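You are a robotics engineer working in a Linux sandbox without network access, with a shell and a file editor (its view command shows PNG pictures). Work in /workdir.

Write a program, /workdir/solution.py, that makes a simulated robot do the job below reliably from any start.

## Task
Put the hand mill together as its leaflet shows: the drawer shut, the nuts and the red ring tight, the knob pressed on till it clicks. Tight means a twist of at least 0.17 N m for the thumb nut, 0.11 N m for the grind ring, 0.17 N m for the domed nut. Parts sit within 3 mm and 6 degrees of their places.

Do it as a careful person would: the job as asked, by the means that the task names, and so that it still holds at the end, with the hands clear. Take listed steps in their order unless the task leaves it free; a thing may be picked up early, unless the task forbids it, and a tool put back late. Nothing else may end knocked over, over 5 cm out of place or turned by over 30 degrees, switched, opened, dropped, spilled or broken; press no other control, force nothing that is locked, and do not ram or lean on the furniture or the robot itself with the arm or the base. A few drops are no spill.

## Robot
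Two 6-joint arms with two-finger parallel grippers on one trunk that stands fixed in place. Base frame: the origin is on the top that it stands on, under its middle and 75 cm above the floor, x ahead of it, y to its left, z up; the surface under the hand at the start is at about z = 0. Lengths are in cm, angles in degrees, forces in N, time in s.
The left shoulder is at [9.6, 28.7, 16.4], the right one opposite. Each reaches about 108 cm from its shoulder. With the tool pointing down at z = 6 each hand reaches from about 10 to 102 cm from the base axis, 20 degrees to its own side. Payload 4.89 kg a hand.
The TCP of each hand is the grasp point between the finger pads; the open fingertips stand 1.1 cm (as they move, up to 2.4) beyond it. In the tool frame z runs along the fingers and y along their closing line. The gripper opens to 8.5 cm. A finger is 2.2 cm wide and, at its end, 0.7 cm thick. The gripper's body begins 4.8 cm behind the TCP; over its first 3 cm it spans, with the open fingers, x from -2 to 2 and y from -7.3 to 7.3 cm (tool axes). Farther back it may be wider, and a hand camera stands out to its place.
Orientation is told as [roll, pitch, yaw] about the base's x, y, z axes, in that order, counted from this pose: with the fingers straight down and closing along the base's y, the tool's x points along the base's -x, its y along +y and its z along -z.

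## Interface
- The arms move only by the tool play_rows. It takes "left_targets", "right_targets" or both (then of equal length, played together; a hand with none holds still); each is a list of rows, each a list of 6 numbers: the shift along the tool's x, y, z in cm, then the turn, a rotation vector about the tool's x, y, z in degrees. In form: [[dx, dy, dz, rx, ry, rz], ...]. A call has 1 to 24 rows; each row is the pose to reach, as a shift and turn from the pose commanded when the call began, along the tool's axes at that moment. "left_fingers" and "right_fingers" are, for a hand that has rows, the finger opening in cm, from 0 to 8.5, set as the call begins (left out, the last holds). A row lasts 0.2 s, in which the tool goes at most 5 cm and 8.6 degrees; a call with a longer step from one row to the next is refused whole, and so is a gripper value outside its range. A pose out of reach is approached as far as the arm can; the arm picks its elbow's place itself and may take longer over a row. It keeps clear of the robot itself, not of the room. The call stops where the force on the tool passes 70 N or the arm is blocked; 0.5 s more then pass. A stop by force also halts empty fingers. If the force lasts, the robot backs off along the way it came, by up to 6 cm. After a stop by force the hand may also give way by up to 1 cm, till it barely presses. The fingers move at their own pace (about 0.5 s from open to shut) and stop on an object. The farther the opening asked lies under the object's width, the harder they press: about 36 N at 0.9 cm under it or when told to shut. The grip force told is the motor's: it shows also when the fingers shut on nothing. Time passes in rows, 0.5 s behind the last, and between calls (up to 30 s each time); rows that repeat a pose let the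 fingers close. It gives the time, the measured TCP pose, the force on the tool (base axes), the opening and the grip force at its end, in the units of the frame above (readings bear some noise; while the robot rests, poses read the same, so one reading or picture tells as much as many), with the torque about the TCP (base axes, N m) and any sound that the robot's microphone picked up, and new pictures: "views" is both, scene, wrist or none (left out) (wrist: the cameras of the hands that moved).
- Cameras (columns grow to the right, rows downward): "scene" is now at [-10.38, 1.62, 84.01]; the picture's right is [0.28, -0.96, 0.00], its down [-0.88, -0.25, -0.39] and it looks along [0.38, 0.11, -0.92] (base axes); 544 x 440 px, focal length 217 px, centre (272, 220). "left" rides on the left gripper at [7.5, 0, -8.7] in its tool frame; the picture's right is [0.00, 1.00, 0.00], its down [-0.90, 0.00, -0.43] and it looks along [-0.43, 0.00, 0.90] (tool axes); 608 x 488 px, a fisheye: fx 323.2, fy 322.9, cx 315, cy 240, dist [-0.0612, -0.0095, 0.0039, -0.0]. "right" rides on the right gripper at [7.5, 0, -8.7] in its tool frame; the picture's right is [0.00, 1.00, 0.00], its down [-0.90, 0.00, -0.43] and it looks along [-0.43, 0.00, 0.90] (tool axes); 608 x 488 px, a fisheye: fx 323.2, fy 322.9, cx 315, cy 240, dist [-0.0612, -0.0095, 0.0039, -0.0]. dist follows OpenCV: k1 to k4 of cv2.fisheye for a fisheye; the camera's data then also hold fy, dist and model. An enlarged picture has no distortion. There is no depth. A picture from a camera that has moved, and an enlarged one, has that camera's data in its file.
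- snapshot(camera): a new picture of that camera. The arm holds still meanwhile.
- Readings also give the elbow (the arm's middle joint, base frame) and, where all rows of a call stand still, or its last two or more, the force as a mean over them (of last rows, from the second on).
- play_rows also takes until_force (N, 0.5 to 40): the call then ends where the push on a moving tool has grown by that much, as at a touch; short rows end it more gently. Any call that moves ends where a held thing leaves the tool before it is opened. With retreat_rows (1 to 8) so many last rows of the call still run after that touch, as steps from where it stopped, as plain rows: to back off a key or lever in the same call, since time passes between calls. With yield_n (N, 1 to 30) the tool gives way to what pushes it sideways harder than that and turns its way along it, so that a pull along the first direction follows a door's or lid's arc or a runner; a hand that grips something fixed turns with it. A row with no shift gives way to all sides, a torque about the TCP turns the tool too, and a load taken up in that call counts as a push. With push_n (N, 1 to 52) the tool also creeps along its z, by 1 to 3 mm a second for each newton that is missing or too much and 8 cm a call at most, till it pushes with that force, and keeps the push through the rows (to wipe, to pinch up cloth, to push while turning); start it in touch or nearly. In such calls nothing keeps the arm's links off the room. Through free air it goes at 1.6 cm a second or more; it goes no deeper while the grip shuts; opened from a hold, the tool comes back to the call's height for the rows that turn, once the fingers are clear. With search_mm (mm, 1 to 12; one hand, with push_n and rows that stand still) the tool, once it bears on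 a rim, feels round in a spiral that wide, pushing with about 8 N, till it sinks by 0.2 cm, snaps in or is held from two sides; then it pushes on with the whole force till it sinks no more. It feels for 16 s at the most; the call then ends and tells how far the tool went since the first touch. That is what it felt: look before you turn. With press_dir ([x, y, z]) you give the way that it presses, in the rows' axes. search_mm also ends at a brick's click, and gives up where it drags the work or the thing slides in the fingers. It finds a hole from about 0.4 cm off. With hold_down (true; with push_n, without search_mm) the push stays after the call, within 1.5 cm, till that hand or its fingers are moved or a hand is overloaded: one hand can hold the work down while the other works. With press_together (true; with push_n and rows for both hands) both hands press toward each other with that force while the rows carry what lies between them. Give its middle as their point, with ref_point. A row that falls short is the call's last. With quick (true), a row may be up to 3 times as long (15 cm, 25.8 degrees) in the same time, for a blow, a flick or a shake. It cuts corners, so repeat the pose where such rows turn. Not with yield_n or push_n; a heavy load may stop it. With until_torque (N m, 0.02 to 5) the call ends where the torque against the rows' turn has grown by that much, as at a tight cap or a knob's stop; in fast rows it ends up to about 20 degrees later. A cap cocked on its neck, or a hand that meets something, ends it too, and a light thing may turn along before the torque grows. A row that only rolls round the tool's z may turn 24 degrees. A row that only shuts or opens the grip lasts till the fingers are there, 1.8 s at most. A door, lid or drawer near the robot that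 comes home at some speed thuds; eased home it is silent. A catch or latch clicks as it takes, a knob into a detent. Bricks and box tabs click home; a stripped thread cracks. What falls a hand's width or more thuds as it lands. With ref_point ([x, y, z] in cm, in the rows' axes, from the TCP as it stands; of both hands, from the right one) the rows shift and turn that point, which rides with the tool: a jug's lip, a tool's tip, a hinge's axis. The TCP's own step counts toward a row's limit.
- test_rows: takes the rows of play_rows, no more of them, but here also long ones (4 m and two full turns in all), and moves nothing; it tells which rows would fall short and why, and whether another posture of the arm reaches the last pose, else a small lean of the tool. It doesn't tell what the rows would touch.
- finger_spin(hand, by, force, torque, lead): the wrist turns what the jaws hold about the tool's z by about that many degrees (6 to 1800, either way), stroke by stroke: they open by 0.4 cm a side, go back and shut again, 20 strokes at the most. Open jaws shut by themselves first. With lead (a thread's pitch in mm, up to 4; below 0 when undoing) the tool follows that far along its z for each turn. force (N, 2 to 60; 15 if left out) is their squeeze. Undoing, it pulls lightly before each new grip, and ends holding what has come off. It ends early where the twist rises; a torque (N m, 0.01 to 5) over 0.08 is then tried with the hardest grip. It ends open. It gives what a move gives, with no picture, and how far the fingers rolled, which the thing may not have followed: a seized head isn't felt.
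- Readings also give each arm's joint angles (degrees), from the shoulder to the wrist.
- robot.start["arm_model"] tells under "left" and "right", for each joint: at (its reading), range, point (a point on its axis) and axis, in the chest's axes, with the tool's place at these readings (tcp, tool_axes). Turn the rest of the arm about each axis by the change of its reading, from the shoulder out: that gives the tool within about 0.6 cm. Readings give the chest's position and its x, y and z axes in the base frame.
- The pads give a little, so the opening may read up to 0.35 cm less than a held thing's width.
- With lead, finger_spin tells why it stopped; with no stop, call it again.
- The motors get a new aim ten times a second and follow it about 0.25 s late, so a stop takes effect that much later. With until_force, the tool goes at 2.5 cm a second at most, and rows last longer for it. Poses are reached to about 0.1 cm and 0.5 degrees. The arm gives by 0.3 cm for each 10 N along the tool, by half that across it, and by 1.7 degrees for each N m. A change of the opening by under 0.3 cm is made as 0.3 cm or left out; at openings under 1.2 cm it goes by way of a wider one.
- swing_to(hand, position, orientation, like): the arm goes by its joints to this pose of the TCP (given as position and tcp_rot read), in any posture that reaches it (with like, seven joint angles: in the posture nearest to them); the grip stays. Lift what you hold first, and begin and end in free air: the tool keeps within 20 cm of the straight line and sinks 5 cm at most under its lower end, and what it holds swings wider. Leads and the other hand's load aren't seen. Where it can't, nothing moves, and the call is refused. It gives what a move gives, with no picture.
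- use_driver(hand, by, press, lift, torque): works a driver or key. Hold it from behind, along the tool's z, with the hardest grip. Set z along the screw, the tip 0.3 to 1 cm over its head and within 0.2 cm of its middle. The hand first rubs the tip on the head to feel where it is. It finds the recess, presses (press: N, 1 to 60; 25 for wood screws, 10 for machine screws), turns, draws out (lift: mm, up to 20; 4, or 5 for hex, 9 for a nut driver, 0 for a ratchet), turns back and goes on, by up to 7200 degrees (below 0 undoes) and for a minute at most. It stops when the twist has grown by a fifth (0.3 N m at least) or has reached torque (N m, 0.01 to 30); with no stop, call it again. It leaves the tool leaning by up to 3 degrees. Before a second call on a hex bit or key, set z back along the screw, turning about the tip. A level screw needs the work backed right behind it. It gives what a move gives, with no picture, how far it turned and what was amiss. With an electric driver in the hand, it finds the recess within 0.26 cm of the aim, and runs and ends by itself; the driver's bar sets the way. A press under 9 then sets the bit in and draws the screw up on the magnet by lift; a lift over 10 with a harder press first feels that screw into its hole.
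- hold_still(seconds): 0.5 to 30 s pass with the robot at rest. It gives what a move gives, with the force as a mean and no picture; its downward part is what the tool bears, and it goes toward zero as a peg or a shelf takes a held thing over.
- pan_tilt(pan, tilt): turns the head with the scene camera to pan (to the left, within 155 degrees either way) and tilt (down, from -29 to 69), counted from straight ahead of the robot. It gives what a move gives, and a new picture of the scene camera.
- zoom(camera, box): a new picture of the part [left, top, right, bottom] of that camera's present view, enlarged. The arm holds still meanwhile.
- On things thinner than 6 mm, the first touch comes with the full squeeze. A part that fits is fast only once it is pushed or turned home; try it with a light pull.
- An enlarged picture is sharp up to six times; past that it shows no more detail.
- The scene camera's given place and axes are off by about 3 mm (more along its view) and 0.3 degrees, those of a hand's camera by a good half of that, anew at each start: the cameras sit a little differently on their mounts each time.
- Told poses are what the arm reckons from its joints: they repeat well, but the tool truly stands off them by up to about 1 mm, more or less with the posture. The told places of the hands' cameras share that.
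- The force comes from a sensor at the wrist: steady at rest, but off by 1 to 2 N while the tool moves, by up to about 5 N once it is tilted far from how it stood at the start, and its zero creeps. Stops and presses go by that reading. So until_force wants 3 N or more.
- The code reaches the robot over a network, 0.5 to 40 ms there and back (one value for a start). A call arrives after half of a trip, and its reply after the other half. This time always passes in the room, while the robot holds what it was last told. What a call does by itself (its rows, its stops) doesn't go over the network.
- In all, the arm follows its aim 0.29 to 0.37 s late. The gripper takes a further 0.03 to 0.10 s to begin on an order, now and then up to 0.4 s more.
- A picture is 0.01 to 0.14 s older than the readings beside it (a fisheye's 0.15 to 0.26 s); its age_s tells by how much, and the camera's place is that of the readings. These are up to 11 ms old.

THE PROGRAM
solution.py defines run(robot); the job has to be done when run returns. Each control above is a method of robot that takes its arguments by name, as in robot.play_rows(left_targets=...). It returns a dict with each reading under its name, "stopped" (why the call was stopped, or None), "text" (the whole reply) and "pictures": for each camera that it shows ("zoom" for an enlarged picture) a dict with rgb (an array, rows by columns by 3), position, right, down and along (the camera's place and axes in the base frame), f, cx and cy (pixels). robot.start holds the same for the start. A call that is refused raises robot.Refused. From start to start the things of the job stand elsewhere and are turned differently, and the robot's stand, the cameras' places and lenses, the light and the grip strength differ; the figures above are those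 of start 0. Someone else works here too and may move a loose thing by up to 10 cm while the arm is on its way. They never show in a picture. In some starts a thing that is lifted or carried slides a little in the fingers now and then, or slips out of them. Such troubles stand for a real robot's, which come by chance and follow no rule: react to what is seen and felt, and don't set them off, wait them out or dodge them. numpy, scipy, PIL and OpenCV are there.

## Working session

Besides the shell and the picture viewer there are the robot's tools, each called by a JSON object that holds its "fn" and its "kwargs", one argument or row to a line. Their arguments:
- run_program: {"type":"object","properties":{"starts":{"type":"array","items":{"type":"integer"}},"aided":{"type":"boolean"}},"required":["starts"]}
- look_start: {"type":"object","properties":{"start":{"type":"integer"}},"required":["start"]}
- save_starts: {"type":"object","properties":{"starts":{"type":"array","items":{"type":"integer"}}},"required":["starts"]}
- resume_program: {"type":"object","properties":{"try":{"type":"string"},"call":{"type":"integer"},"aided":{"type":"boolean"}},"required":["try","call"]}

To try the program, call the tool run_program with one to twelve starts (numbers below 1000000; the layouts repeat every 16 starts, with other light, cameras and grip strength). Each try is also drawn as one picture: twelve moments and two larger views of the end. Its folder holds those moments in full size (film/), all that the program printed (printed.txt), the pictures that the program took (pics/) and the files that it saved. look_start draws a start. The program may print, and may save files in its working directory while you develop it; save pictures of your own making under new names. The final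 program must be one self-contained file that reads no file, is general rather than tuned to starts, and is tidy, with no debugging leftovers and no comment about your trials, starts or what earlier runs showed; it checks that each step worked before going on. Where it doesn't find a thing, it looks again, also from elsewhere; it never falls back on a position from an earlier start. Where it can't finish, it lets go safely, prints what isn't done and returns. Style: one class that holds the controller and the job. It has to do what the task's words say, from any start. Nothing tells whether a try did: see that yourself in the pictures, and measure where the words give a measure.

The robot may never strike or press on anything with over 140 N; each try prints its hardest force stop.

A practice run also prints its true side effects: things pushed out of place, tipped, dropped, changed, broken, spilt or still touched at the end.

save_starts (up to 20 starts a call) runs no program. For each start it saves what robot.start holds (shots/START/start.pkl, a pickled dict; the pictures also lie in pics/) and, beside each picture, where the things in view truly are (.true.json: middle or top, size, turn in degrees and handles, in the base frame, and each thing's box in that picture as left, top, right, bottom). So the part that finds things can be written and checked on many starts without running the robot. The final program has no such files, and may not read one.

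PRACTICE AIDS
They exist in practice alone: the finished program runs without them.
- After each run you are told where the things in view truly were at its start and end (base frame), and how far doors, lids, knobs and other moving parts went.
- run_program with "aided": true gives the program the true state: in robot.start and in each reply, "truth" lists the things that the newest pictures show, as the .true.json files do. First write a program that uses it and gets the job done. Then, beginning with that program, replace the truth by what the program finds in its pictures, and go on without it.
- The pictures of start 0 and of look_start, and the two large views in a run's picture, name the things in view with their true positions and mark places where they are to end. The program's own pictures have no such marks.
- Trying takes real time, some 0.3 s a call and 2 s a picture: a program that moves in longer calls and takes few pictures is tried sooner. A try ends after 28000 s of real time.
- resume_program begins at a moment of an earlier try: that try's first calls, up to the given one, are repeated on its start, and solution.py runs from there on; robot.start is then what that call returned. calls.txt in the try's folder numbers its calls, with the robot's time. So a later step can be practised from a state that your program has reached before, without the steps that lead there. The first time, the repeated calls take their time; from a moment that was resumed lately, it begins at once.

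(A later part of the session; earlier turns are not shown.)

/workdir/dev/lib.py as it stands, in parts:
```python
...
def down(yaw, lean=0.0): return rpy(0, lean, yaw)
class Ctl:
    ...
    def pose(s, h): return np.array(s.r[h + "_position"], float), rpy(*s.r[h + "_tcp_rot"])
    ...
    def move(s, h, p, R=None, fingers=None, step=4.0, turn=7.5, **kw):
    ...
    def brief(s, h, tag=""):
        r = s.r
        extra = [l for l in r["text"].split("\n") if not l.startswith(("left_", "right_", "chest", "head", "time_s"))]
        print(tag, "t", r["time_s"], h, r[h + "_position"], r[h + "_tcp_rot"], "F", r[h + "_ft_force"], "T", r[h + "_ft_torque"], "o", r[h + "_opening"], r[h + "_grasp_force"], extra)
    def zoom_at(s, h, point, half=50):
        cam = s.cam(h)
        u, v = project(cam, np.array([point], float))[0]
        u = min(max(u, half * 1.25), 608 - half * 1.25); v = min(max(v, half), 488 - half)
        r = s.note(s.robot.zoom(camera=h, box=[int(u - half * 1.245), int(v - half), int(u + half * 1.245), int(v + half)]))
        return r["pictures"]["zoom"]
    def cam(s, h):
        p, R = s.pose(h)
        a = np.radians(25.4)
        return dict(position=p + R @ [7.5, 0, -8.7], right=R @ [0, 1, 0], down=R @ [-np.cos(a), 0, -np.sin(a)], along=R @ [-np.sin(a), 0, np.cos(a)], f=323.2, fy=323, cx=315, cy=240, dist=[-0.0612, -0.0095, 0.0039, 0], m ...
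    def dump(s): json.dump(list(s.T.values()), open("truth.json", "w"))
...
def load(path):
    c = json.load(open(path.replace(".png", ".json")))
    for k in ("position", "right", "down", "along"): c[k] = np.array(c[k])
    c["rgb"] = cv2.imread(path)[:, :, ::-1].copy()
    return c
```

{"fn": "run_program", "kwargs": {
  "starts": [8,9,10,11,12,13,14,15],
  "aided": true
}}

```text
start 8: the program ran to its end; ended at 13 s after 10 calls; force stops 0; side effects: none; picture: runs/004_start8/film.png
truly, at the start (base frame, cm): mill case middle [35.4, 8.8, 6.9], turned 70.0 degrees; grounds drawer middle [19.3, 28.0, 1.9], turned 148.0 degrees; mill spindle middle [40.4, -22.7, 6.8], turned -94.0 degrees; cone burr middle [44.4, -25.8, 1.5], turned -144.0 degrees; ring burr middle [38.8, 29.1, 0.9], turned -43.0 degrees; bean hopper middle [32.3, 38.6, 2.1], turned 91.0 degrees; bearing bridge middle [33.9, 47.9, 0.9], turned 179.0 degrees; mill spring middle [17.6, -4.5, 0.6], turned -144.0 degrees; spring collar middle [47.8, -1.8, 0.4], turned 101.0 degrees; mill crank middle [19.5, 4.2, 1.1], turned 135.0 degrees; thumb nut middle [30.3, -28.6, 0.7], turned -158.0 degrees; thumb nut middle [47.8, 8.8, 0.7], turned 82.0 degrees; grind ring middle [45.6, 24.3, 0.7], turned -3.0 degrees; domed nut middle [30.4, -16.4, 2.3], turned 61.0 degrees; crank knob middle [25.4, -17.9, 1.5], turned 43.0 degrees; pizza box lid flap middle [38.5, 58.5, 0.2], turned to 0.0 degrees (shut 90.0, open 0.0)
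truly, at the end (base frame, cm): mill case middle [35.4, 8.8, 6.9], turned 70.0 degrees; grounds drawer middle [19.3, 28.0, 1.9], turned 148.0 degrees; mill spindle middle [40.4, -22.7, 6.8], turned -94.0 degrees; cone burr middle [44.4, -25.8, 1.5], turned -144.0 degrees; ring burr middle [38.8, 29.1, 0.9], turned -43.0 degrees; bean hopper middle [32.3, 38.6, 2.1], turned 91.0 degrees; bearing bridge middle [33.9, 47.9, 0.9], turned 179.0 degrees; mill spring middle [17.6, -4.5, 0.6], turned -144.0 degrees; spring collar middle [47.8, -1.8, 0.4], turned 101.0 degrees; mill crank middle [19.5, 4.2, 1.1], turned 135.0 degrees; thumb nut middle [30.3, -28.6, 0.7], turned -158.0 degrees; thumb nut middle [47.8, 8.8, 0.7], turned 82.0 degrees; grind ring middle [45.6, 24.3, 0.7], turned -3.0 degrees; domed nut middle [30.4, -16.4, 2.3], turned 61.0 degrees; crank knob middle [25.4, -17.9, 1.5], turned 43.0 degrees; dispenser tap leaflet middle [64.2, -50.0, 13.3], turned -90.0 degrees
truly, parts that move: pizza box lid flap turns from 90 (shut) to 0 (open) degrees: 0 at the start, 0 to 0 on the way, 0 at the end; pizza box right back ear turns from 90 (shut) to 0 (open) degrees: 0 at the start, 0 to 0 on the way, 0 at the end
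 t 5.7 left [40.03, 20.02, 41.97] [0.1, -0.1, 0.0] F [0.0, -0.5, -0.3] T [0.04, 0.01, 0.0] o 8.51 0.0 ["left joints allow a turn about the tool's z of: [180.0, -160.0]"]
[13.6, -13.7, 0.0, 91.2, 77.6, 90.1, 13.7]
 t 9.8 left [24.93, 85.0, 41.99] [-0.1, 0.1, 45.1] F [0.1, -0.1, 0.3] T [0.02, 0.03, 0.0] o 8.51 0.1 ["left joints allow a turn about the tool's z of: [130.0, -210.0]"]
[-82.8, -4.6, 0.0, 83.7, 78.9, 89.9, -37.7]
 t 13.2 right [44.97, -50.04, 42.03] [0.2, 0.0, 0.0] F [-0.1, 0.3, 0.0] T [-0.05, -0.02, -0.01] o 8.51 0.1 ["right joints allow a turn about the tool's z of: [200.0, -140.0]"]
[-31.4, -14.6, 0.0, 91.7, 77.0, 89.9, -31.4]

start 9: the program ran to its end; ended at 14 s after 10 calls; force stops 0; side effects: none; picture: runs/004_start9/film.png
truly, at the start (base frame, cm): mill case middle [31.6, 11.0, 6.9], turned -93.0 degrees; grounds drawer middle [26.6, 26.5, 1.9], turned -76.0 degrees; mill spindle middle [29.9, -19.9, 6.8], turned -78.0 degrees; cone burr middle [25.0, -5.8, 2.3], turned 72.0 degrees; ring burr middle [43.0, 16.1, 0.9], turned 87.0 degrees; bean hopper middle [46.2, 30.5, 2.1], turned -116.0 degrees; bearing bridge middle [24.4, 40.5, 0.9], turned -104.0 degrees; mill spring middle [39.4, -3.7, 0.6], turned 166.0 degrees; spring collar middle [45.2, 5.2, 0.4], turned 154.0 degrees; mill crank middle [20.8, 14.3, 1.1], turned -88.0 degrees; thumb nut middle [42.9, -24.9, 0.7], turned 103.0 degrees; thumb nut middle [17.8, -26.5, 0.7], turned 94.0 degrees; grind ring middle [50.2, 20.3, 0.7], turned -16.0 degrees; domed nut middle [45.3, -19.6, 0.9], turned -55.0 degrees; crank knob middle [15.4, -16.6, 2.9], turned -34.0 degrees; hand mill leaflet middle [65.1, 11.6, 13.3], turned -89.0 degrees
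truly, at the end (base frame, cm): mill case middle [31.6, 11.0, 6.9], turned -93.0 degrees; grounds drawer middle [26.6, 26.5, 1.9], turned -76.0 degrees; mill spindle middle [29.9, -19.9, 6.8], turned -78.0 degrees; cone burr middle [25.0, -5.8, 2.3], turned 72.0 degrees; ring burr middle [43.0, 16.1, 0.9], turned 87.0 degrees; bean hopper middle [46.2, 30.5, 2.1], turned -116.0 degrees; bearing bridge middle [24.4, 40.5, 0.9], turned -104.0 degrees; mill spring middle [39.4, -3.7, 0.6], turned 166.0 degrees; spring collar middle [45.2, 5.2, 0.4], turned 154.0 degrees; mill crank middle [20.8, 14.3, 1.1], turned -88.0 degrees; thumb nut middle [42.9, -24.9, 0.7], turned 103.0 degrees; thumb nut middle [17.8, -26.5, 0.7], turned 94.0 degrees; grind ring middle [50.2, 20.3, 0.7], turned -16.0 degrees; domed nut middle [45.3, -19.6, 0.9], turned -55.0 degrees; crank knob middle [15.4, -16.6, 2.9], turned -34.0 degrees; dispenser tap leaflet middle [64.2, -50.0, 13.3], turned -90.0 degrees
 t 6.2 left [39.98, 19.94, 42.04] [0.1, 0.0, 0.0] F [1.4, -0.3, -0.4] T [0.07, 0.2, 0.0] o 8.51 0.1 ["left joints allow a turn about the tool's z of: [180.0, -160.0]"]
[13.7, -13.6, 0.0, 91.0, 77.4, 90.1, 13.7]
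 t 10.2 left [24.97, 85.11, 41.89] [-0.5, 0.1, 45.0] F [0.7, -0.2, -0.6] T [0.06, 0.11, 0.0] o 8.51 0.0 ["left joints allow a turn about the tool's z of: [130.0, -210.0]"]
[-82.9, -4.4, 0.0, 83.5, 78.8, 89.7, -37.9]
 t 13.4 right [45.0, -49.98, 42.01] [0.2, -0.1, 0.0] F [-0.1, 0.0, 0.4] T [-0.01, 0.0, 0.0] o 8.51 0.0 ["right joints allow a turn about the tool's z of: [200.0, -140.0]"]
[-31.4, -14.7, 0.0, 91.9, 77.2, 89.8, -31.5]

start 10: the program ran to its end; ended at 13 s after 10 calls; force stops 0; side effects: none; picture: runs/004_start10/film.png
truly, at the start (base frame, cm): mill case middle [37.8, 11.3, 6.9], turned -168.0 degrees; grounds drawer middle [20.0, 23.9, 1.9], turned -77.0 degrees; mill spindle middle [38.7, -21.9, 6.8], turned -95.0 degrees; cone burr middle [44.1, -9.4, 1.6], turned -146.0 degrees; ring burr middle [31.2, 46.1, 0.9], turned 126.0 degrees; bean hopper middle [21.5, 38.8, 2.1], turned 74.0 degrees; bearing bridge middle [40.4, 33.2, 0.9], turned -22.0 degrees; mill spring middle [39.3, -3.8, 2.0], turned -108.0 degrees; spring collar middle [15.0, -5.9, 0.4], turned -108.0 degrees; mill crank middle [19.8, 4.8, 1.1], turned -4.0 degrees; thumb nut middle [19.2, 9.9, 0.7], turned 176.0 degrees; thumb nut middle [46.1, -15.2, 0.7], turned -151.0 degrees; grind ring middle [50.9, 21.9, 0.7], turned -157.0 degrees; domed nut middle [51.0, -3.3, 0.9], turned 124.0 degrees; crank knob middle [21.7, -21.3, 1.3], turned -148.0 degrees; hand mill leaflet middle [64.2, 13.0, 13.3], turned -90.0 degrees
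truly, at the end (base frame, cm): mill case middle [37.8, 11.3, 6.9], turned -168.0 degrees; grounds drawer middle [20.0, 23.9, 1.9], turned -77.0 degrees; mill spindle middle [38.7, -21.9, 6.8], turned -95.0 degrees; cone burr middle [44.1, -9.4, 1.6], turned -146.0 degrees; ring burr middle [31.2, 46.1, 0.9], turned 126.0 degrees; bean hopper middle [21.5, 38.8, 2.1], turned 74.0 degrees; bearing bridge middle [40.4, 33.2, 0.9], turned -22.0 degrees; mill spring middle [39.3, -3.8, 2.0], turned -108.0 degrees; spring collar middle [15.0, -5.9, 0.4], turned -108.0 degrees; mill crank middle [19.8, 4.8, 1.1], turned -4.0 degrees; thumb nut middle [19.2, 9.9, 0.7], turned 176.0 degrees; thumb nut middle [46.1, -15.2, 0.7], turned -151.0 degrees; grind ring middle [50.9, 21.9, 0.7], turned -157.0 degrees; domed nut middle [51.0, -3.3, 0.9], turned 124.0 degrees; crank knob middle [21.7, -21.3, 1.3], turned -148.0 degrees; dispenser tap leaflet middle [64.2, -50.0, 13.3], turned -90.0 degrees
 t 6.1 left [39.97, 20.07, 41.93] [0.2, -0.1, 0.0] F [0.2, 0.5, 0.3] T [-0.06, 0.04, 0.01] o 8.5 0.2 ["left joints allow a turn about the tool's z of: [180.0, -160.0]"]
[13.6, -13.8, 0.0, 91.3, 77.6, 90.2, 13.6]
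 t 10.2 left [25.05, 85.01, 41.83] [-0.4, 0.4, 44.9] F [-0.4, -0.4, -0.2] T [0.07, -0.05, -0.01] o 8.5 0.1 ["left joints allow a turn about the tool's z of: [130.0, -210.0]"]
[-82.7, -4.3, 0.0, 83.5, 78.6, 90.0, -37.8]
 t 13.4 right [44.95, -50.04, 41.94] [0.2, -0.1, 0.0] F [0.6, 0.0, -0.3] T [-0.02, 0.09, -0.01] o 8.5 0.0 ["right joints allow a turn about the tool's z of: [200.0, -140.0]"]
[-31.5, -14.7, 0.0, 92.0, 77.2, 89.7, -31.5]

start 11: the program ran to its end; ended at 13 s after 10 calls; force stops 0; side effects: none; picture: runs/004_start11/film.png
truly, at the start (base frame, cm): mill case middle [14.4, 8.7, 6.9], turned 12.0 degrees; grounds drawer middle [-0.4, 14.5, 1.9], turned -175.0 degrees; mill spindle middle [30.3, -19.5, 6.8], turned -90.0 degrees; cone burr middle [26.1, 3.4, 0.9], turned -115.0 degrees; ring burr middle [30.1, 23.6, 0.9], turned 4.0 degrees; bean hopper middle [29.8, 13.8, 2.1], turned -119.0 degrees; bearing bridge middle [28.8, 33.7, 0.9], turned -22.0 degrees; mill spring middle [24.1, -29.5, 0.6], turned -132.0 degrees; spring collar middle [17.6, -11.2, 1.8], turned -64.0 degrees; mill crank middle [11.0, -13.2, 1.1], turned -107.0 degrees; thumb nut middle [42.0, -0.4, 0.7], turned 99.0 degrees; thumb nut middle [25.6, -17.8, 2.1], turned 8.0 degrees; grind ring middle [38.5, -11.7, 0.7], turned 27.0 degrees; domed nut middle [11.1, -4.2, 0.9], turned -149.0 degrees; crank knob middle [32.0, -25.5, 1.5], turned -156.0 degrees; hand mill leaflet middle [54.4, 9.4, 13.3], turned -90.0 degrees
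truly, at the end (base frame, cm): mill case middle [14.4, 8.7, 6.9], turned 12.0 degrees; grounds drawer middle [-0.4, 14.5, 1.9], turned -175.0 degrees; mill spindle middle [30.3, -19.5, 6.8], turned -90.0 degrees; cone burr middle [26.1, 3.4, 0.9], turned -115.0 degrees; ring burr middle [30.1, 23.6, 0.9], turned 4.0 degrees; bean hopper middle [29.8, 13.8, 2.1], turned -119.0 degrees; bearing bridge middle [28.8, 33.7, 0.9], turned -22.0 degrees; mill spring middle [24.1, -29.5, 0.6], turned -132.0 degrees; spring collar middle [17.6, -11.2, 1.8], turned -64.0 degrees; mill crank middle [11.0, -13.2, 1.1], turned -107.0 degrees; thumb nut middle [42.0, -0.4, 0.7], turned 99.0 degrees; thumb nut middle [25.6, -17.8, 2.1], turned 8.0 degrees; grind ring middle [38.5, -11.7, 0.7], turned 27.0 degrees; domed nut middle [11.1, -4.2, 0.9], turned -149.0 degrees; crank knob middle [32.0, -25.5, 1.5], turned -156.0 degrees; dispenser tap leaflet middle [54.2, -50.0, 13.3], turned -90.0 degrees
 t 5.7 left [40.01, 19.95, 41.98] [0.2, -0.1, 0.0] F [-0.1, 0.4, 0.2] T [-0.07, -0.01, 0.0] o 8.51 0.1 ["left joints allow a turn about the tool's z of: [180.0, -160.0]"]
[13.8, -13.6, 0.0, 91.2, 77.6, 90.2, 13.8]
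 t 9.9 left [25.06, 85.06, 41.82] [0.0, 0.2, 44.9] F [0.2, -0.4, 0.0] T [0.05, 0.01, 0.01] o 8.51 0.0 ["left joints allow a turn about the tool's z of: [130.0, -210.0]"]
[-82.6, -4.4, 0.0, 83.7, 79.2, 90.2, -37.7]
 t 12.5 right [45.01, -50.06, 41.99] [0.2, -0.1, 0.0] F [0.1, 0.1, 0.0] T [-0.03, 0.03, 0.0] o 8.51 0.1 ["right joints allow a turn about the tool's z of: [200.0, -140.0]"]
[-31.5, -14.6, 0.0, 91.9, 77.2, 89.7, -31.5]

start 12: the program ran to its end; ended at 13 s after 10 calls; force stops 0; side effects: mill case is still touched; picture: runs/004_start12/film.png
truly, at the start (base frame, cm): mill case middle [21.1, 30.3, 6.9], turned 144.0 degrees; grounds drawer middle [26.0, 51.2, 1.9], turned 108.0 degrees; mill spindle middle [40.3, 0.5, 6.8], turned -90.0 degrees; cone burr middle [48.0, 41.1, 0.9], turned 31.0 degrees; ring burr middle [46.6, 53.1, 0.9], turned -75.0 degrees; bean hopper middle [11.1, 61.5, 2.1], turned -113.0 degrees; bearing bridge middle [39.9, 61.2, 0.9], turned 174.0 degrees; mill spring middle [38.9, 25.6, 0.6], turned -156.0 degrees; spring collar middle [41.9, 39.8, 0.4], turned -175.0 degrees; mill crank middle [47.7, 21.9, 1.1], turned -71.0 degrees; thumb nut middle [32.0, 14.6, 2.1], turned 31.0 degrees; thumb nut middle [21.0, 1.3, 0.7], turned -41.0 degrees; grind ring middle [45.4, -3.8, 0.7], turned -21.0 degrees; domed nut middle [31.7, -3.3, 1.1], turned 169.0 degrees; crank knob middle [24.9, -4.2, 1.5], turned -83.0 degrees; hand mill leaflet middle [64.1, 33.9, 13.3], turned -90.0 degrees
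truly, at the end (base frame, cm): mill case middle [21.7, 34.8, 7.3], turned 104.0 degrees; grounds drawer middle [26.0, 51.2, 1.9], turned 108.0 degrees; mill spindle middle [40.3, 0.5, 6.8], turned -90.0 degrees; cone burr middle [48.0, 41.1, 0.9], turned 31.0 degrees; ring burr middle [46.6, 53.1, 0.9], turned -75.0 degrees; bean hopper middle [11.1, 61.5, 2.1], turned -113.0 degrees; bearing bridge middle [39.9, 61.2, 0.9], turned 174.0 degrees; mill spring middle [38.9, 25.6, 0.6], turned -156.0 degrees; spring collar middle [41.9, 39.8, 0.4], turned -175.0 degrees; mill crank middle [47.7, 21.9, 1.1], turned -71.0 degrees; thumb nut middle [32.0, 14.6, 2.1], turned 31.0 degrees; thumb nut middle [21.0, 1.3, 0.7], turned -41.0 degrees; grind ring middle [45.4, -3.8, 0.7], turned -21.0 degrees; domed nut middle [31.7, -3.3, 1.1], turned 169.0 degrees; crank knob middle [24.9, -4.2, 1.5], turned -83.0 degrees; dispenser tap leaflet middle [64.2, -30.0, 13.3], turned -90.0 degrees
 t 6.0 left [40.01, 20.06, 42.02] [0.1, -0.1, 0.0] F [0.5, 0.1, -0.1] T [-0.01, 0.1, -0.01] o 8.51 0.0 ["left joints allow a turn about the tool's z of: [180.0, -160.0]"]
[13.5, -13.7, 0.0, 91.2, 77.5, 90.1, 13.6]
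STOP left stopped in row 11 (left hand): the arm was blocked (upper arm on something outside); the commanded pose is now the measured one
 t 9.5 left [33.11, 50.15, 41.98] [-0.6, 0.1, 20.7] F [0.6, -1.0, 0.2] T [0.07, 0.08, 0.01] o 8.51 0.1 ["left joints allow a turn about the tool's z of: [150.0, -200.0]", 'the left upper arm leant on something, up to 87 N', 'hardest press of base, trunk or arm so far: 78 N', 'stops so far: 1', 'stopped in row 11 (left hand): the arm was blocked (upper arm on something outside); the commanded pose is now the measured one']
[-45.5, -31.0, 0.0, 101.0, 69.7, 89.5, -24.8]
STOP right stopped in row 13 (right hand): the arm was blocked (forearm on something outside); the commanded pose is now the measured one
 t 13.3 right [43.72, -38.48, 41.98] [0.3, -0.1, 0.5] F [0.0, 0.0, 0.3] T [-0.01, -0.01, 0.0] o 8.51 0.1 ["right joints allow a turn about the tool's z of: [190.0, -150.0]", 'the right forearm leant on something, up to 83 N', 'hardest press of base, trunk or arm so far: 78 N', 'stops so far: 2', 'stopped in row 13 (right hand): the arm was blocked (forearm on something outside); the commanded pose is now the measured one']
[-15.6, -17.4, 0.0, 93.8, 76.4, 89.7, -16.1]

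start 13: the program ran to its end; ended at 14 s after 10 calls; force stops 0; side effects: none; picture: runs/004_start13/film.png
truly, at the start (base frame, cm): mill case middle [36.7, 10.9, 6.9], turned 178.0 degrees; grounds drawer middle [16.2, 28.5, 1.9], turned 48.0 degrees; mill spindle middle [45.5, -20.9, 6.8], turned -79.0 degrees; cone burr middle [38.3, 26.3, 0.9], turned -123.0 degrees; ring burr middle [23.7, 40.6, 0.9], turned 49.0 degrees; bean hopper middle [15.0, 7.8, 2.1], turned -65.0 degrees; bearing bridge middle [37.8, 35.3, 0.9], turned 131.0 degrees; mill spring middle [47.9, 21.3, 0.6], turned 56.0 degrees; spring collar middle [21.4, -23.8, 0.4], turned 9.0 degrees; mill crank middle [18.6, -4.4, 1.1], turned -34.0 degrees; thumb nut middle [38.4, -29.4, 0.7], turned -99.0 degrees; thumb nut middle [47.9, 2.7, 0.7], turned 177.0 degrees; grind ring middle [50.2, 27.3, 0.7], turned 77.0 degrees; domed nut middle [35.0, -20.8, 2.3], turned -21.0 degrees; crank knob middle [19.0, -17.5, 1.5], turned -89.0 degrees; hand mill leaflet middle [64.2, 12.9, 13.3], turned -91.0 degrees
truly, at the end (base frame, cm): mill case middle [36.7, 10.9, 6.9], turned 178.0 degrees; grounds drawer middle [16.2, 28.5, 1.9], turned 48.0 degrees; mill spindle middle [45.5, -20.9, 6.8], turned -79.0 degrees; cone burr middle [38.3, 26.3, 0.9], turned -123.0 degrees; ring burr middle [23.7, 40.6, 0.9], turned 49.0 degrees; bean hopper middle [15.0, 7.8, 2.1], turned -65.0 degrees; bearing bridge middle [37.8, 35.3, 0.9], turned 131.0 degrees; mill spring middle [47.9, 21.3, 0.6], turned 56.0 degrees; spring collar middle [21.4, -23.8, 0.4], turned 9.0 degrees; mill crank middle [18.6, -4.4, 1.1], turned -34.0 degrees; thumb nut middle [38.4, -29.4, 0.7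], turned -99.0 degrees; thumb nut middle [47.9, 2.7, 0.7], turned 177.0 degrees; grind ring middle [50.2, 27.3, 0.7], turned 77.0 degrees; domed nut middle [35.0, -20.8, 2.3], turned -21.0 degrees; crank knob middle [19.0, -17.5, 1.5], turned -89.0 degrees; dispenser tap leaflet middle [64.2, -50.0, 13.3], turned -90.0 degrees
 t 5.8 left [39.95, 20.02, 42.06] [0.3, 0.0, 0.0] F [0.1, -0.2, -0.4] T [0.01, 0.01, 0.0] o 8.52 0.0 ["left joints allow a turn about the tool's z of: [180.0, -160.0]"]
[13.7, -13.6, 0.0, 91.0, 77.3, 90.3, 13.7]
 t 10.7 left [25.08, 85.01, 41.59] [-0.4, 0.1, 45.0] F [0.4, -0.9, -0.8] T [0.13, 0.05, 0.01] o 8.52 0.1 ["left joints allow a turn about the tool's z of: [130.0, -210.0]"]
[-82.8, -4.5, 0.0, 84.1, 79.2, 89.8, -37.7]
 t 13.9 right [45.04, -50.06, 42.0] [0.3, 0.0, 0.0] F [-0.3, 0.3, -0.8] T [-0.05, -0.02, 0.0] o 8.52 0.1 ["right joints allow a turn about the tool's z of: [200.0, -140.0]"]
[-31.5, -14.6, 0.0, 91.7, 77.1, 89.8, -31.5]

start 14: the program ran to its end; ended at 13 s after 10 calls; force stops 0; side effects: none; picture: runs/004_start14/film.png
truly, at the start (base frame, cm): mill case middle [38.6, 22.3, 6.9], turned -174.0 degrees; grounds drawer middle [21.9, 17.6, 1.9], turned -56.0 degrees; mill spindle middle [40.3, -14.5, 6.8], turned -90.0 degrees; cone burr middle [39.6, -5.9, 2.3], turned 29.0 degrees; ring burr middle [24.1, 36.1, 0.9], turned 147.0 degrees; bean hopper middle [26.5, 45.1, 2.1], turned 175.0 degrees; bearing bridge middle [50.6, 49.9, 0.9], turned 64.0 degrees; mill spring middle [53.9, -11.6, 0.6], turned -70.0 degrees; spring collar middle [48.4, 4.1, 0.4], turned 132.0 degrees; mill crank middle [24.9, -16.1, 1.1], turned 111.0 degrees; thumb nut middle [41.8, 5.7, 1.1], turned 0.0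 degrees; thumb nut middle [32.3, -19.8, 0.7], turned -60.0 degrees; grind ring middle [19.9, -4.2, 0.7], turned -19.0 degrees; domed nut middle [21.9, -6.7, 0.9], turned 142.0 degrees; crank knob middle [45.4, -20.8, 1.5], turned -40.0 degrees; hand mill leaflet middle [63.2, 21.0, 13.3], turned -89.0 degrees
truly, at the end (base frame, cm): mill case middle [38.6, 22.3, 6.9], turned -174.0 degrees; grounds drawer middle [21.9, 17.6, 1.9], turned -56.0 degrees; mill spindle middle [40.3, -14.5, 6.8], turned -90.0 degrees; cone burr middle [39.6, -5.9, 2.3], turned 29.0 degrees; ring burr middle [24.1, 36.1, 0.9], turned 147.0 degrees; bean hopper middle [26.5, 45.1, 2.1], turned 175.0 degrees; bearing bridge middle [50.6, 49.9, 0.9], turned 64.0 degrees; mill spring middle [53.9, -11.6, 0.6], turned -70.0 degrees; spring collar middle [48.4, 4.1, 0.4], turned 132.0 degrees; mill crank middle [24.9, -16.1, 1.1], turned 111.0 degrees; thumb nut middle [41.8, 5.7, 1.1], turned 0.0 degrees; thumb nut middle [32.3, -19.8, 0.7], turned -60.0 degrees; grind ring middle [19.9, -4.2, 0.7], turned -19.0 degrees; domed nut middle [21.9, -6.7, 0.9], turned 142.0 degrees; crank knob middle [45.4, -20.8, 1.5], turned -40.0 degrees; dispenser tap leaflet middle [64.2, -45.0, 13.3], turned -90.0 degrees
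truly, parts that move: pizza box right back ear turns from 90 (shut) to 0 (open) degrees: 0 at the start, 0 to 0 on the way, 0 at the end
 t 5.5 left [39.95, 20.02, 42.02] [0.2, 0.0, 0.0] F [0.3, 0.4, -0.1] T [-0.06, 0.05, 0.0] o 8.53 0.0 ["left joints allow a turn about the tool's z of: [180.0, -160.0]"]
[13.7, -13.7, 0.0, 91.1, 77.4, 90.2, 13.7]
 t 9.8 left [25.01, 84.99, 41.77] [-0.5, 0.2, 44.9] F [0.3, 0.1, -0.3] T [-0.02, 0.03, 0.0] o 8.53 0.1 ["left joints allow a turn about the tool's z of: [130.0, -210.0]"]
[-82.8, -4.5, 0.0, 83.8, 78.9, 89.7, -37.9]
 t 12.8 right [44.97, -50.02, 42.06] [0.2, 0.0, 0.0] F [1.0, 0.3, 0.4] T [-0.03, 0.15, 0.01] o 8.53 0.1 ["right joints allow a turn about the tool's z of: [200.0, -140.0]"]
[-31.4, -14.6, 0.0, 91.7, 77.0, 89.9, -31.4]

start 15: the program ran to its end; ended at 11 s after 10 calls; force stops 0; side effects: none; picture: runs/004_start15/film.png
truly, at the start (base frame, cm): mill case middle [36.8, 10.1, 6.9], turned 138.0 degrees; grounds drawer middle [23.2, 32.2, 1.9], turned 26.0 degrees; mill spindle middle [38.7, -21.1, 6.8], turned -90.0 degrees; cone burr middle [50.2, -7.1, 0.9], turned -29.0 degrees; ring burr middle [22.1, 44.6, 0.9], turned -66.0 degrees; bean hopper middle [21.0, 5.1, 2.1], turned -63.0 degrees; bearing bridge middle [57.7, 38.5, 0.9], turned -178.0 degrees; mill spring middle [26.3, -22.9, 2.0], turned -135.0 degrees; spring collar middle [51.2, -18.9, 0.4], turned 88.0 degrees; mill crank middle [21.2, -14.0, 1.1], turned -55.0 degrees; thumb nut middle [46.0, -1.9, 0.7], turned -15.0 degrees; thumb nut middle [49.1, 12.4, 0.7], turned -109.0 degrees; grind ring middle [22.6, -5.4, 0.7], turned 31.0 degrees; domed nut middle [37.1, -15.0, 2.3], turned 127.0 degrees; crank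 knob middle [32.8, -23.2, 2.9], turned 70.0 degrees; hand mill leaflet middle [64.2, 13.0, 13.3], turned -90.0 degrees
truly, at the end (base frame, cm): mill case middle [36.8, 10.1, 6.9], turned 138.0 degrees; grounds drawer middle [23.2, 32.2, 1.9], turned 26.0 degrees; mill spindle middle [38.7, -21.1, 6.8], turned -90.0 degrees; cone burr middle [50.2, -7.1, 0.9], turned -29.0 degrees; ring burr middle [22.1, 44.6, 0.9], turned -66.0 degrees; bean hopper middle [21.0, 5.1, 2.1], turned -63.0 degrees; bearing bridge middle [57.7, 38.5, 0.9], turned -178.0 degrees; mill spring middle [26.3, -22.9, 2.0], turned -135.0 degrees; spring collar middle [51.2, -18.9, 0.4], turned 88.0 degrees; mill crank middle [21.2, -14.0, 1.1], turned -55.0 degrees; thumb nut middle [46.0, -1.9, 0.7], turned -15.0 degrees; thumb nut middle [49.1, 12.4, 0.7], turned -109.0 degrees; grind ring middle [22.6, -5.4, 0.7], turned 31.0 degrees; domed nut middle [37.1, -15.0, 2.3], turned 127.0 degrees; crank knob middle [32.8, -23.2, 2.9], turned 70.0 degrees; dispenser tap leaflet middle [64.2, -50.0, 13.3], turned -90.0 degrees
truly, parts that move: pizza box right back ear turns from 90 (shut) to 0 (open) degrees: 0 at the start, 0 to 0 on the way, 0 at the end
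 t 4.7 left [39.98, 20.04, 41.95] [0.1, -0.1, 0.0] F [0.2, 0.3, -0.2] T [-0.05, 0.04, -0.01] o 8.53 0.1 ["left joints allow a turn about the tool's z of: [180.0, -160.0]"]
[13.6, -13.7, 0.0, 91.3, 77.6, 90.1, 13.6]
 t 8.8 left [25.05, 84.98, 41.9] [-0.1, 0.0, 44.9] F [0.3, -0.8, 0.3] T [0.11, 0.05, 0.01] o 8.53 0.1 ["left joints allow a turn about the tool's z of: [130.0, -210.0]"]
[-82.7, -4.6, 0.0, 83.7, 79.0, 89.9, -37.8]
 t 11.3 right [44.95, -50.05, 42.02] [0.1, 0.0, -0.1] F [-0.3, 0.5, 0.3] T [-0.08, -0.01, 0.0] o 8.53 0.0 ["right joints allow a turn about the tool's z of: [200.0, -140.0]"]
[-31.4, -14.7, 0.0, 91.8, 77.1, 89.9, -31.4]
```

```bash
cd /workdir; ls runs/004_start8/pics; python3 - <<'EOF'
import cv2,glob,numpy as np
rows=[]
for s in range(8,16):
    fs=sorted(glob.glob(f'runs/004_start{s}/pics/*_scene.png'))
    rows.append(cv2.imread(fs[-1]))
cv2.imwrite('pics/a.png',np.vstack([np.hstack([rows[i] for i in (0,3)]),np.hstack([rows[i] for i in (4,6)])]))
rows=[]
for s in [8,9,10,11,12,14]:
    fs=sorted(glob.glob(f'runs/004_start{s}/pics/*_zoom.png'))
    a,b=[cv2.imread(f) for f in fs]
    rows.append(np.hstack([a[:,:476],b[:,68:450]]))
cv2.imwrite('pics/b.png',np.vstack([np.hstack(rows[i:i+2]) for i in (0,2,4)]))
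import json
for s in range(16):
    d='003' if s<8 else '004'
    for t in json.load(open(f'runs/{d}_start{s}/truth.json')):
        if t.get('tilt'): print(s,t['name'],t['centre'],t['yaw'],t['tilt'])
EOF
```

```text
000_left.json
000_left.png
000_right.json
000_right.png
000_scene.json
000_scene.png
001_scene.json
001_scene.png
005_left.json
005_left.png
009_scene.json
009_scene.png
010_zoom.json
010_zoom.png
011_zoom.json
011_zoom.png
3 spring collar [21.4, -11.4, 0.4] 167.0 180
4 crank knob [23.2, -0.8, 1.3] 160.0 74
8 cone burr [44.4, -25.8, 1.5] -144.0 38
10 cone burr [44.1, -9.4, 1.6] -146.0 39
10 crank knob [21.7, -21.3, 1.3] -148.0 74
12 domed nut [31.7, -3.3, 1.1] 169.0 40
12 mill case [21.8, 34.8, 7.3] 104.0 4
12 mill case [21.7, 34.8, 7.3] 104.0 4
14 thumb nut [41.8, 5.7, 1.1] 0.0 90
14 domed nut [21.9, -6.7, 0.9] 142.0 180
```

View /workdir/pics/a.png

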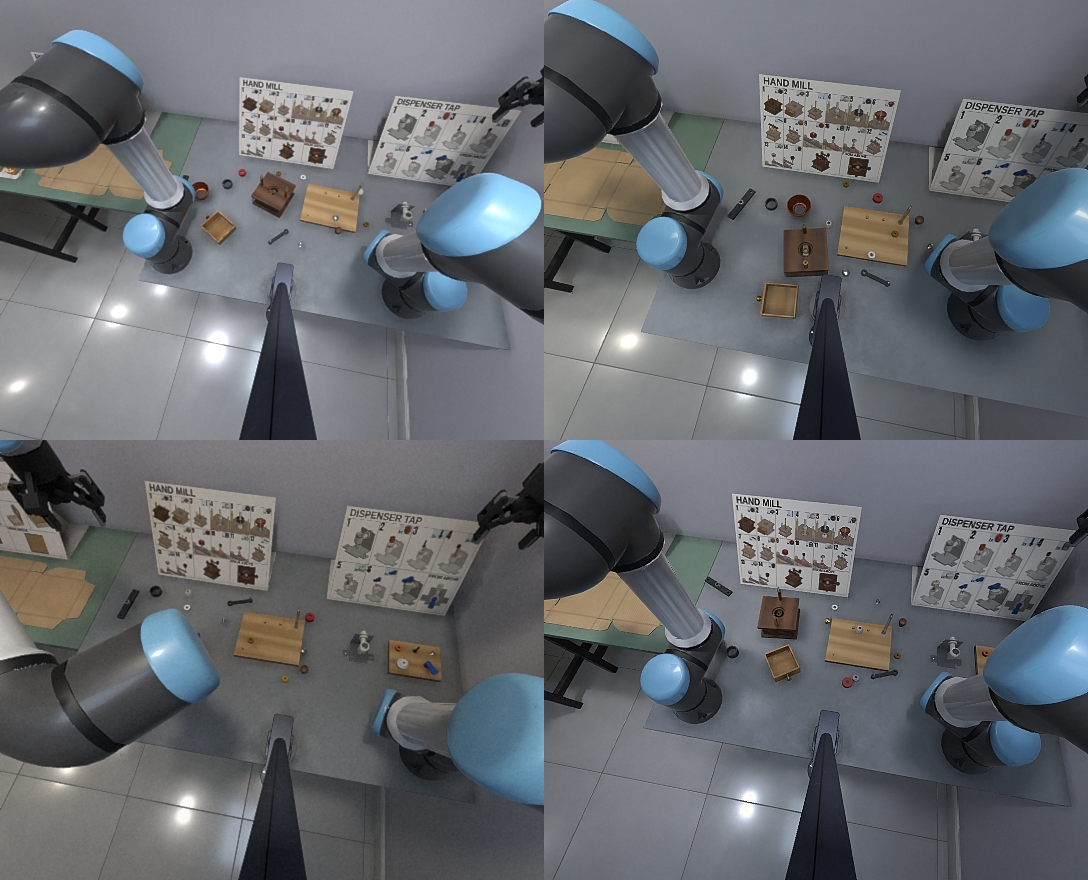

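View /workdir/pics/b.png

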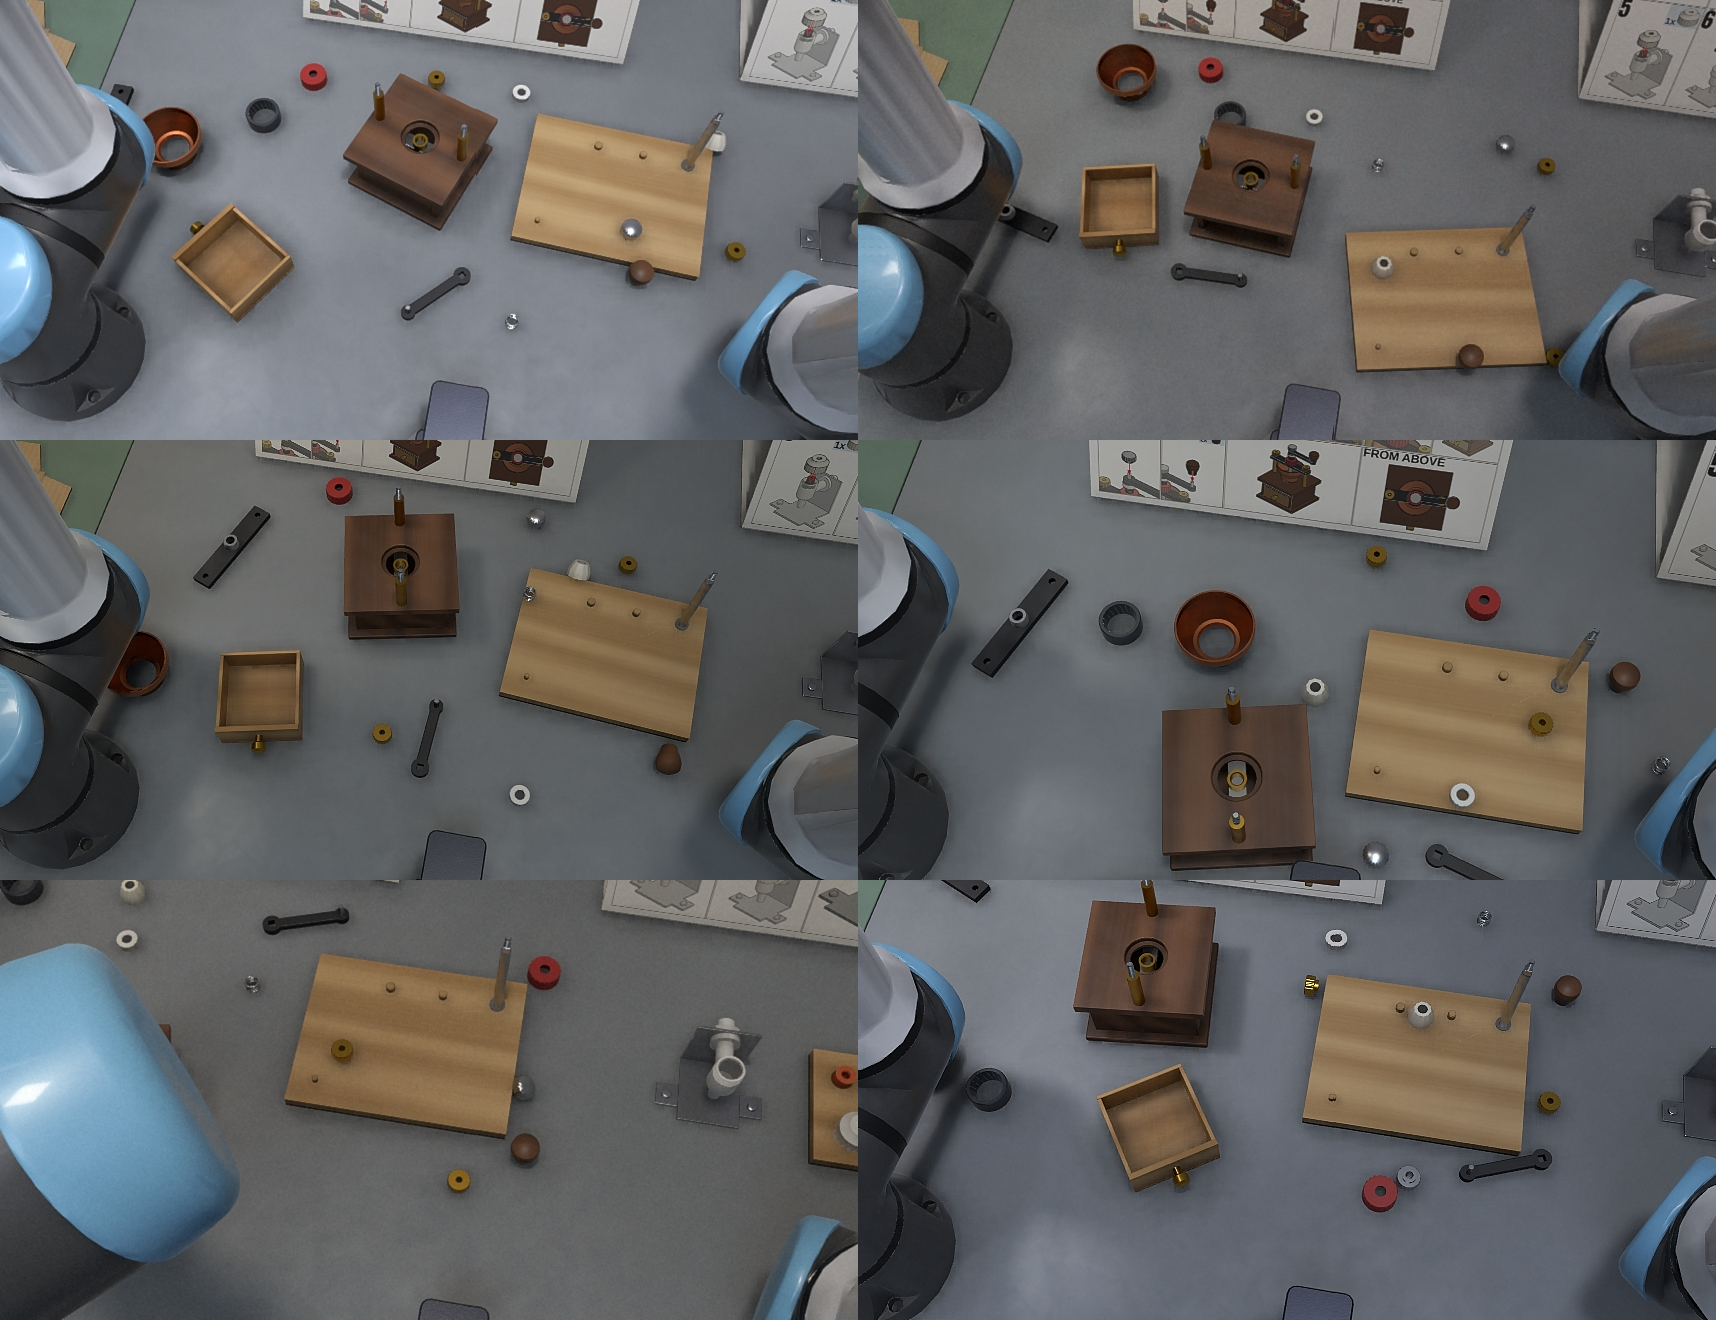

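```bash
cd /workdir
cat > solution.py <<'EOF'
import sys; sys.path.insert(0, "/workdir/dev")
from lib import *
P = dict(case=[32,9.6,7], drawer=[14.9,19.7,2], spindle=[40.3,-19.5,7], cone=[47.2,18.5,.9], burr=[37.9,22.3,.9], hopper=[17.6,33.6,2], bridge=[30.9,36.1,.9], spring=[33.9,-5.8,2], collar=[12.6,-14.9,.4], crank=[46.4,-14.7,1], nut=[22.7,.6,.7], ring=[21.1,-12.1,.7], dome=[51.6,-1.8,.9], knob=[28.8,-26.1,1.5])
import pickle
def run(robot):
    c = Ctl(robot); out = {}
    def shot(h, name, tag, size, at=None):
        at = np.array(P[name] if at is None else at, float)
        d = np.linalg.norm(at - c.cam(h)["position"])
        out[name + "_" + tag] = c.zoom_at(h, at, max(41, size * 323 / d))
    for h in ("left","right"):
        p,R = c.pose(h); c.move(h, [p[0],p[1],40], R)
    c.move("left", [40, 28, 40], down(0))
    c.move("right", [40, -15, 40], down(0))
    c.move("right", [33, -15, 19], down(0))
    for n, s in (("spring",1.5),("collar",1.5),("crank",6),("nut",1.5),("ring",2),("dome",1.5),("knob",2),("spindle",8)):
        try: shot("right", n, "a", s)
        except Exception as e: print(n, e)
    c.move("right", [47.5, -16, 19], down(0))
    shot("right", "spindle", "top", 1, [40.3,-19.5,13]); shot("right", "crank", "top", 5)
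    c.move("right", [25, -14, 19], down(0))
    for n, s in (("spring",1.5),("collar",1.5),("nut",1.5),("ring",2),("dome",1.5),("knob",2)):
        shot("right", n, "b", s)
    c.move("right", [24, -15, 12], down(0, -45)); c.brief("right")
    for n, s in (("spring",1.5),("ring",2),("dome",1.5),("knob",2),("spindle",8),("crank",6),("nut",1.5)):
        shot("right", n, "c", s)
    shot("right", "spindle", "tip", 1, [40.3,-19.5,12]); shot("right", "spindle", "foot", 1, [40.3,-19.5,2])
    c.move("right", [24, -15, 25], down(0, -45))
    c.move("right", [40, -30, 35], down(0))
    c.move("left", [39.5, 9.6, 22], down(0))
    shot("left", "case", "top", 8); shot("left", "case", "hole", 3)
    shot("left", "cone", "a", 2); shot("left", "burr", "a", 2.5)
    c.move("left", [39.5, 27, 20], down(0))
    shot("left", "cone", "b", 2); shot("left", "burr", "b", 2.5); shot("left", "bridge", "b", 7); shot("left", "case", "b", 10)
    c.move("left", [27, 15, 22], down(0))
    shot("left", "drawer", "top", 7); shot("left", "case", "c", 10);  shot("left", "bridge", "c", 7); shot("left", "cone", "c", 2)
    c.move("left", [40, 30, 35], down(0))
    c.move("right", [20, -5, 25], down(60))
    c.move("right", [17, 3, 12], down(60, -35)); c.brief("right")
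    shot("right", "case", "d", 10); shot("right", "drawer", "d", 7); shot("right", "hopper", "d", 5); shot("right", "bridge", "d", 7)
    pickle.dump(out, open("out.pkl", "wb"))
EOF
```

```text
(no output)
```

{"fn": "run_program", "kwargs": {
  "starts": [0]
}}

```text
start 0: the program ran to its end; ended at 30 s after 57 calls; force stops 0; side effects: none; picture: runs/005_start0/film.png
truly, at the start (base frame, cm): mill case middle [32.0, 9.6, 6.9], turned -90.0 degrees; grounds drawer middle [14.9, 19.7, 1.9], turned 104.0 degrees; mill spindle middle [40.3, -19.5, 6.8], turned -90.0 degrees; cone burr middle [47.2, 18.5, 0.9], turned -140.0 degrees; ring burr middle [37.9, 22.3, 0.9], turned 6.0 degrees; bean hopper middle [17.6, 33.6, 2.1], turned 178.0 degrees; bearing bridge middle [30.9, 36.1, 0.9], turned 14.0 degrees; mill spring middle [33.9, -5.8, 2.0], turned 103.0 degrees; mill crank middle [46.4, -14.7, 1.1], turned 82.0 degrees; thumb nut middle [43.5, 3.4, 0.7], turned 156.0 degrees; grind ring middle [21.1, -12.1, 0.7], turned -67.0 degrees; domed nut middle [51.6, -1.8, 0.9], turned 15.0 degrees; crank knob middle [28.8, -26.1, 1.5], turned 108.0 degrees; dispenser tap leaflet middle [64.2, -50.0, 13.3], turned -90.0 degrees; hand mill leaflet middle [64.2, 13.0, 13.3], turned -90.0 degrees; pizza box lid flap middle [38.5, 58.5, 0.2], turned to 0.0 degrees (shut 90.0, open 0.0)
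truly, at the end (base frame, cm): mill case middle [32.0, 9.6, 6.9], turned -90.0 degrees; grounds drawer middle [14.9, 19.7, 1.9], turned 104.0 degrees; mill spindle middle [40.3, -19.5, 6.8], turned -90.0 degrees; cone burr middle [47.2, 18.5, 0.9], turned -140.0 degrees; ring burr middle [37.9, 22.3, 0.9], turned 6.0 degrees; bean hopper middle [17.6, 33.6, 2.1], turned 178.0 degrees; bearing bridge middle [30.9, 36.1, 0.9], turned 14.0 degrees; mill spring middle [33.9, -5.8, 2.0], turned 103.0 degrees; mill crank middle [46.4, -14.7, 1.1], turned 82.0 degrees; thumb nut middle [43.5, 3.4, 0.7], turned 156.0 degrees; thumb nut middle [22.7, 0.6, 0.7], turned 12.0 degrees; grind ring middle [21.1, -12.1, 0.7], turned -67.0 degrees; domed nut middle [51.6, -1.8, 0.9], turned 15.0 degrees; crank knob middle [28.8, -26.1, 1.5], turned 108.0 degrees; mill parts board middle [34.8, -11.5, 1.1], turned -90.0 degrees; hand mill leaflet middle [64.2, 13.0, 13.3], turned -90.0 degrees
truly, parts that move: pizza box lid flap turns from 90 (shut) to 0 (open) degrees: 0 at the start, 0 to 0 on the way, 0 at the end
 t 14.3 right [24.03, -14.94, 12.07] [0.1, -44.8, -0.1] F [0.5, 0.2, -0.5] T [0.01, 0.01, -0.01] o 8.51 0.0 ["right joints allow a turn about the tool's z of: [120.0, -220.0]"]
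 t 30.3 right [17.08, 3.06, 12.13] [0.2, -35.3, 60.0] F [0.6, -0.5, 0.4] T [0.09, 0.07, 0.04] o 8.51 0.1 ["right joints allow a turn about the tool's z of: [170.0, -170.0]"]
```

```bash
cd /workdir; cat > dev/sheet.py <<'EOF'
import cv2, numpy as np
def sheet(ims, names, path, cols=4, w=420, gain=1.0):
    out=[]
    for im,n in zip(ims,names):
        im=np.clip(im.astype(float)*gain,0,255).astype(np.uint8)
        h=int(w*0.8)
        s=min(w/im.shape[1],h/im.shape[0])
        r=cv2.resize(im,None,fx=s,fy=s,interpolation=cv2.INTER_AREA if s<1 else cv2.INTER_CUBIC)[:h,:w]
        t=np.zeros((h,w,3),np.uint8); t[:r.shape[0],:r.shape[1]]=r[:,:,::-1]
        cv2.putText(t,str(n),(4,16),0,0.55,(0,255,255),1,cv2.LINE_AA); out.append(t)
    while len(out)%cols: out.append(np.zeros_like(out[0]))
    cv2.imwrite(path,np.vstack([np.hstack(out[i:i+cols]) for i in range(0,len(out),cols)]))
EOF
python3 - <<'EOF'
import pickle,sys; sys.path.insert(0,'dev')
from sheet import *
o=pickle.load(open('runs/005_start0/out.pkl','rb'))
print({k:v for k,v in o['spring_a'].items() if k!='rgb'}, o['spring_a']['rgb'].shape)
print({k:v for k,v in o['knob_a'].items() if k!='rgb'})
ks=['spring_a','spring_c','collar_a','collar_b','nut_a','nut_c','ring_b','ring_c','dome_a','dome_c','knob_b','knob_c','crank_top','crank_c','spindle_top','spindle_tip','spindle_c','spindle_foot','cone_a','cone_c']
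sheet([o[k]['rgb'] for k in ks],ks,'pics/a.png',cols=5,w=360,gain=1.3)
ks=['case_top','case_hole','case_b','case_c','case_d','drawer_top','drawer_d','hopper_d','bridge_b','bridge_c','burr_a','burr_b']
sheet([o[k]['rgb'] for k in ks],ks,'pics/b.png',cols=4,w=460,gain=1.5)
EOF
```

```text
{'position': array([ 25.49, -14.99,  27.81]), 'right': array([-0.0017,  1.    , -0.0011]), 'down': array([0.904 , 0.002 , 0.4274]), 'along': array([ 4.274e-01, -3.000e-04, -9.040e-01]), 'f': 1597.3, 'cx': -269.9, 'cy': 523.6, 'age_s': 0.189} (608, 608, 3)
{'position': array([ 25.49, -15.  ,  27.82]), 'right': array([-1.6e-03,  1.0e+00, -5.0e-04]), 'down': array([0.904 , 0.0017, 0.4274]), 'along': array([ 4.274e-01,  2.000e-04, -9.040e-01]), 'f': 1339.4, 'cx': 942.3, 'cy': 776.3, 'age_s': 0.166}
```

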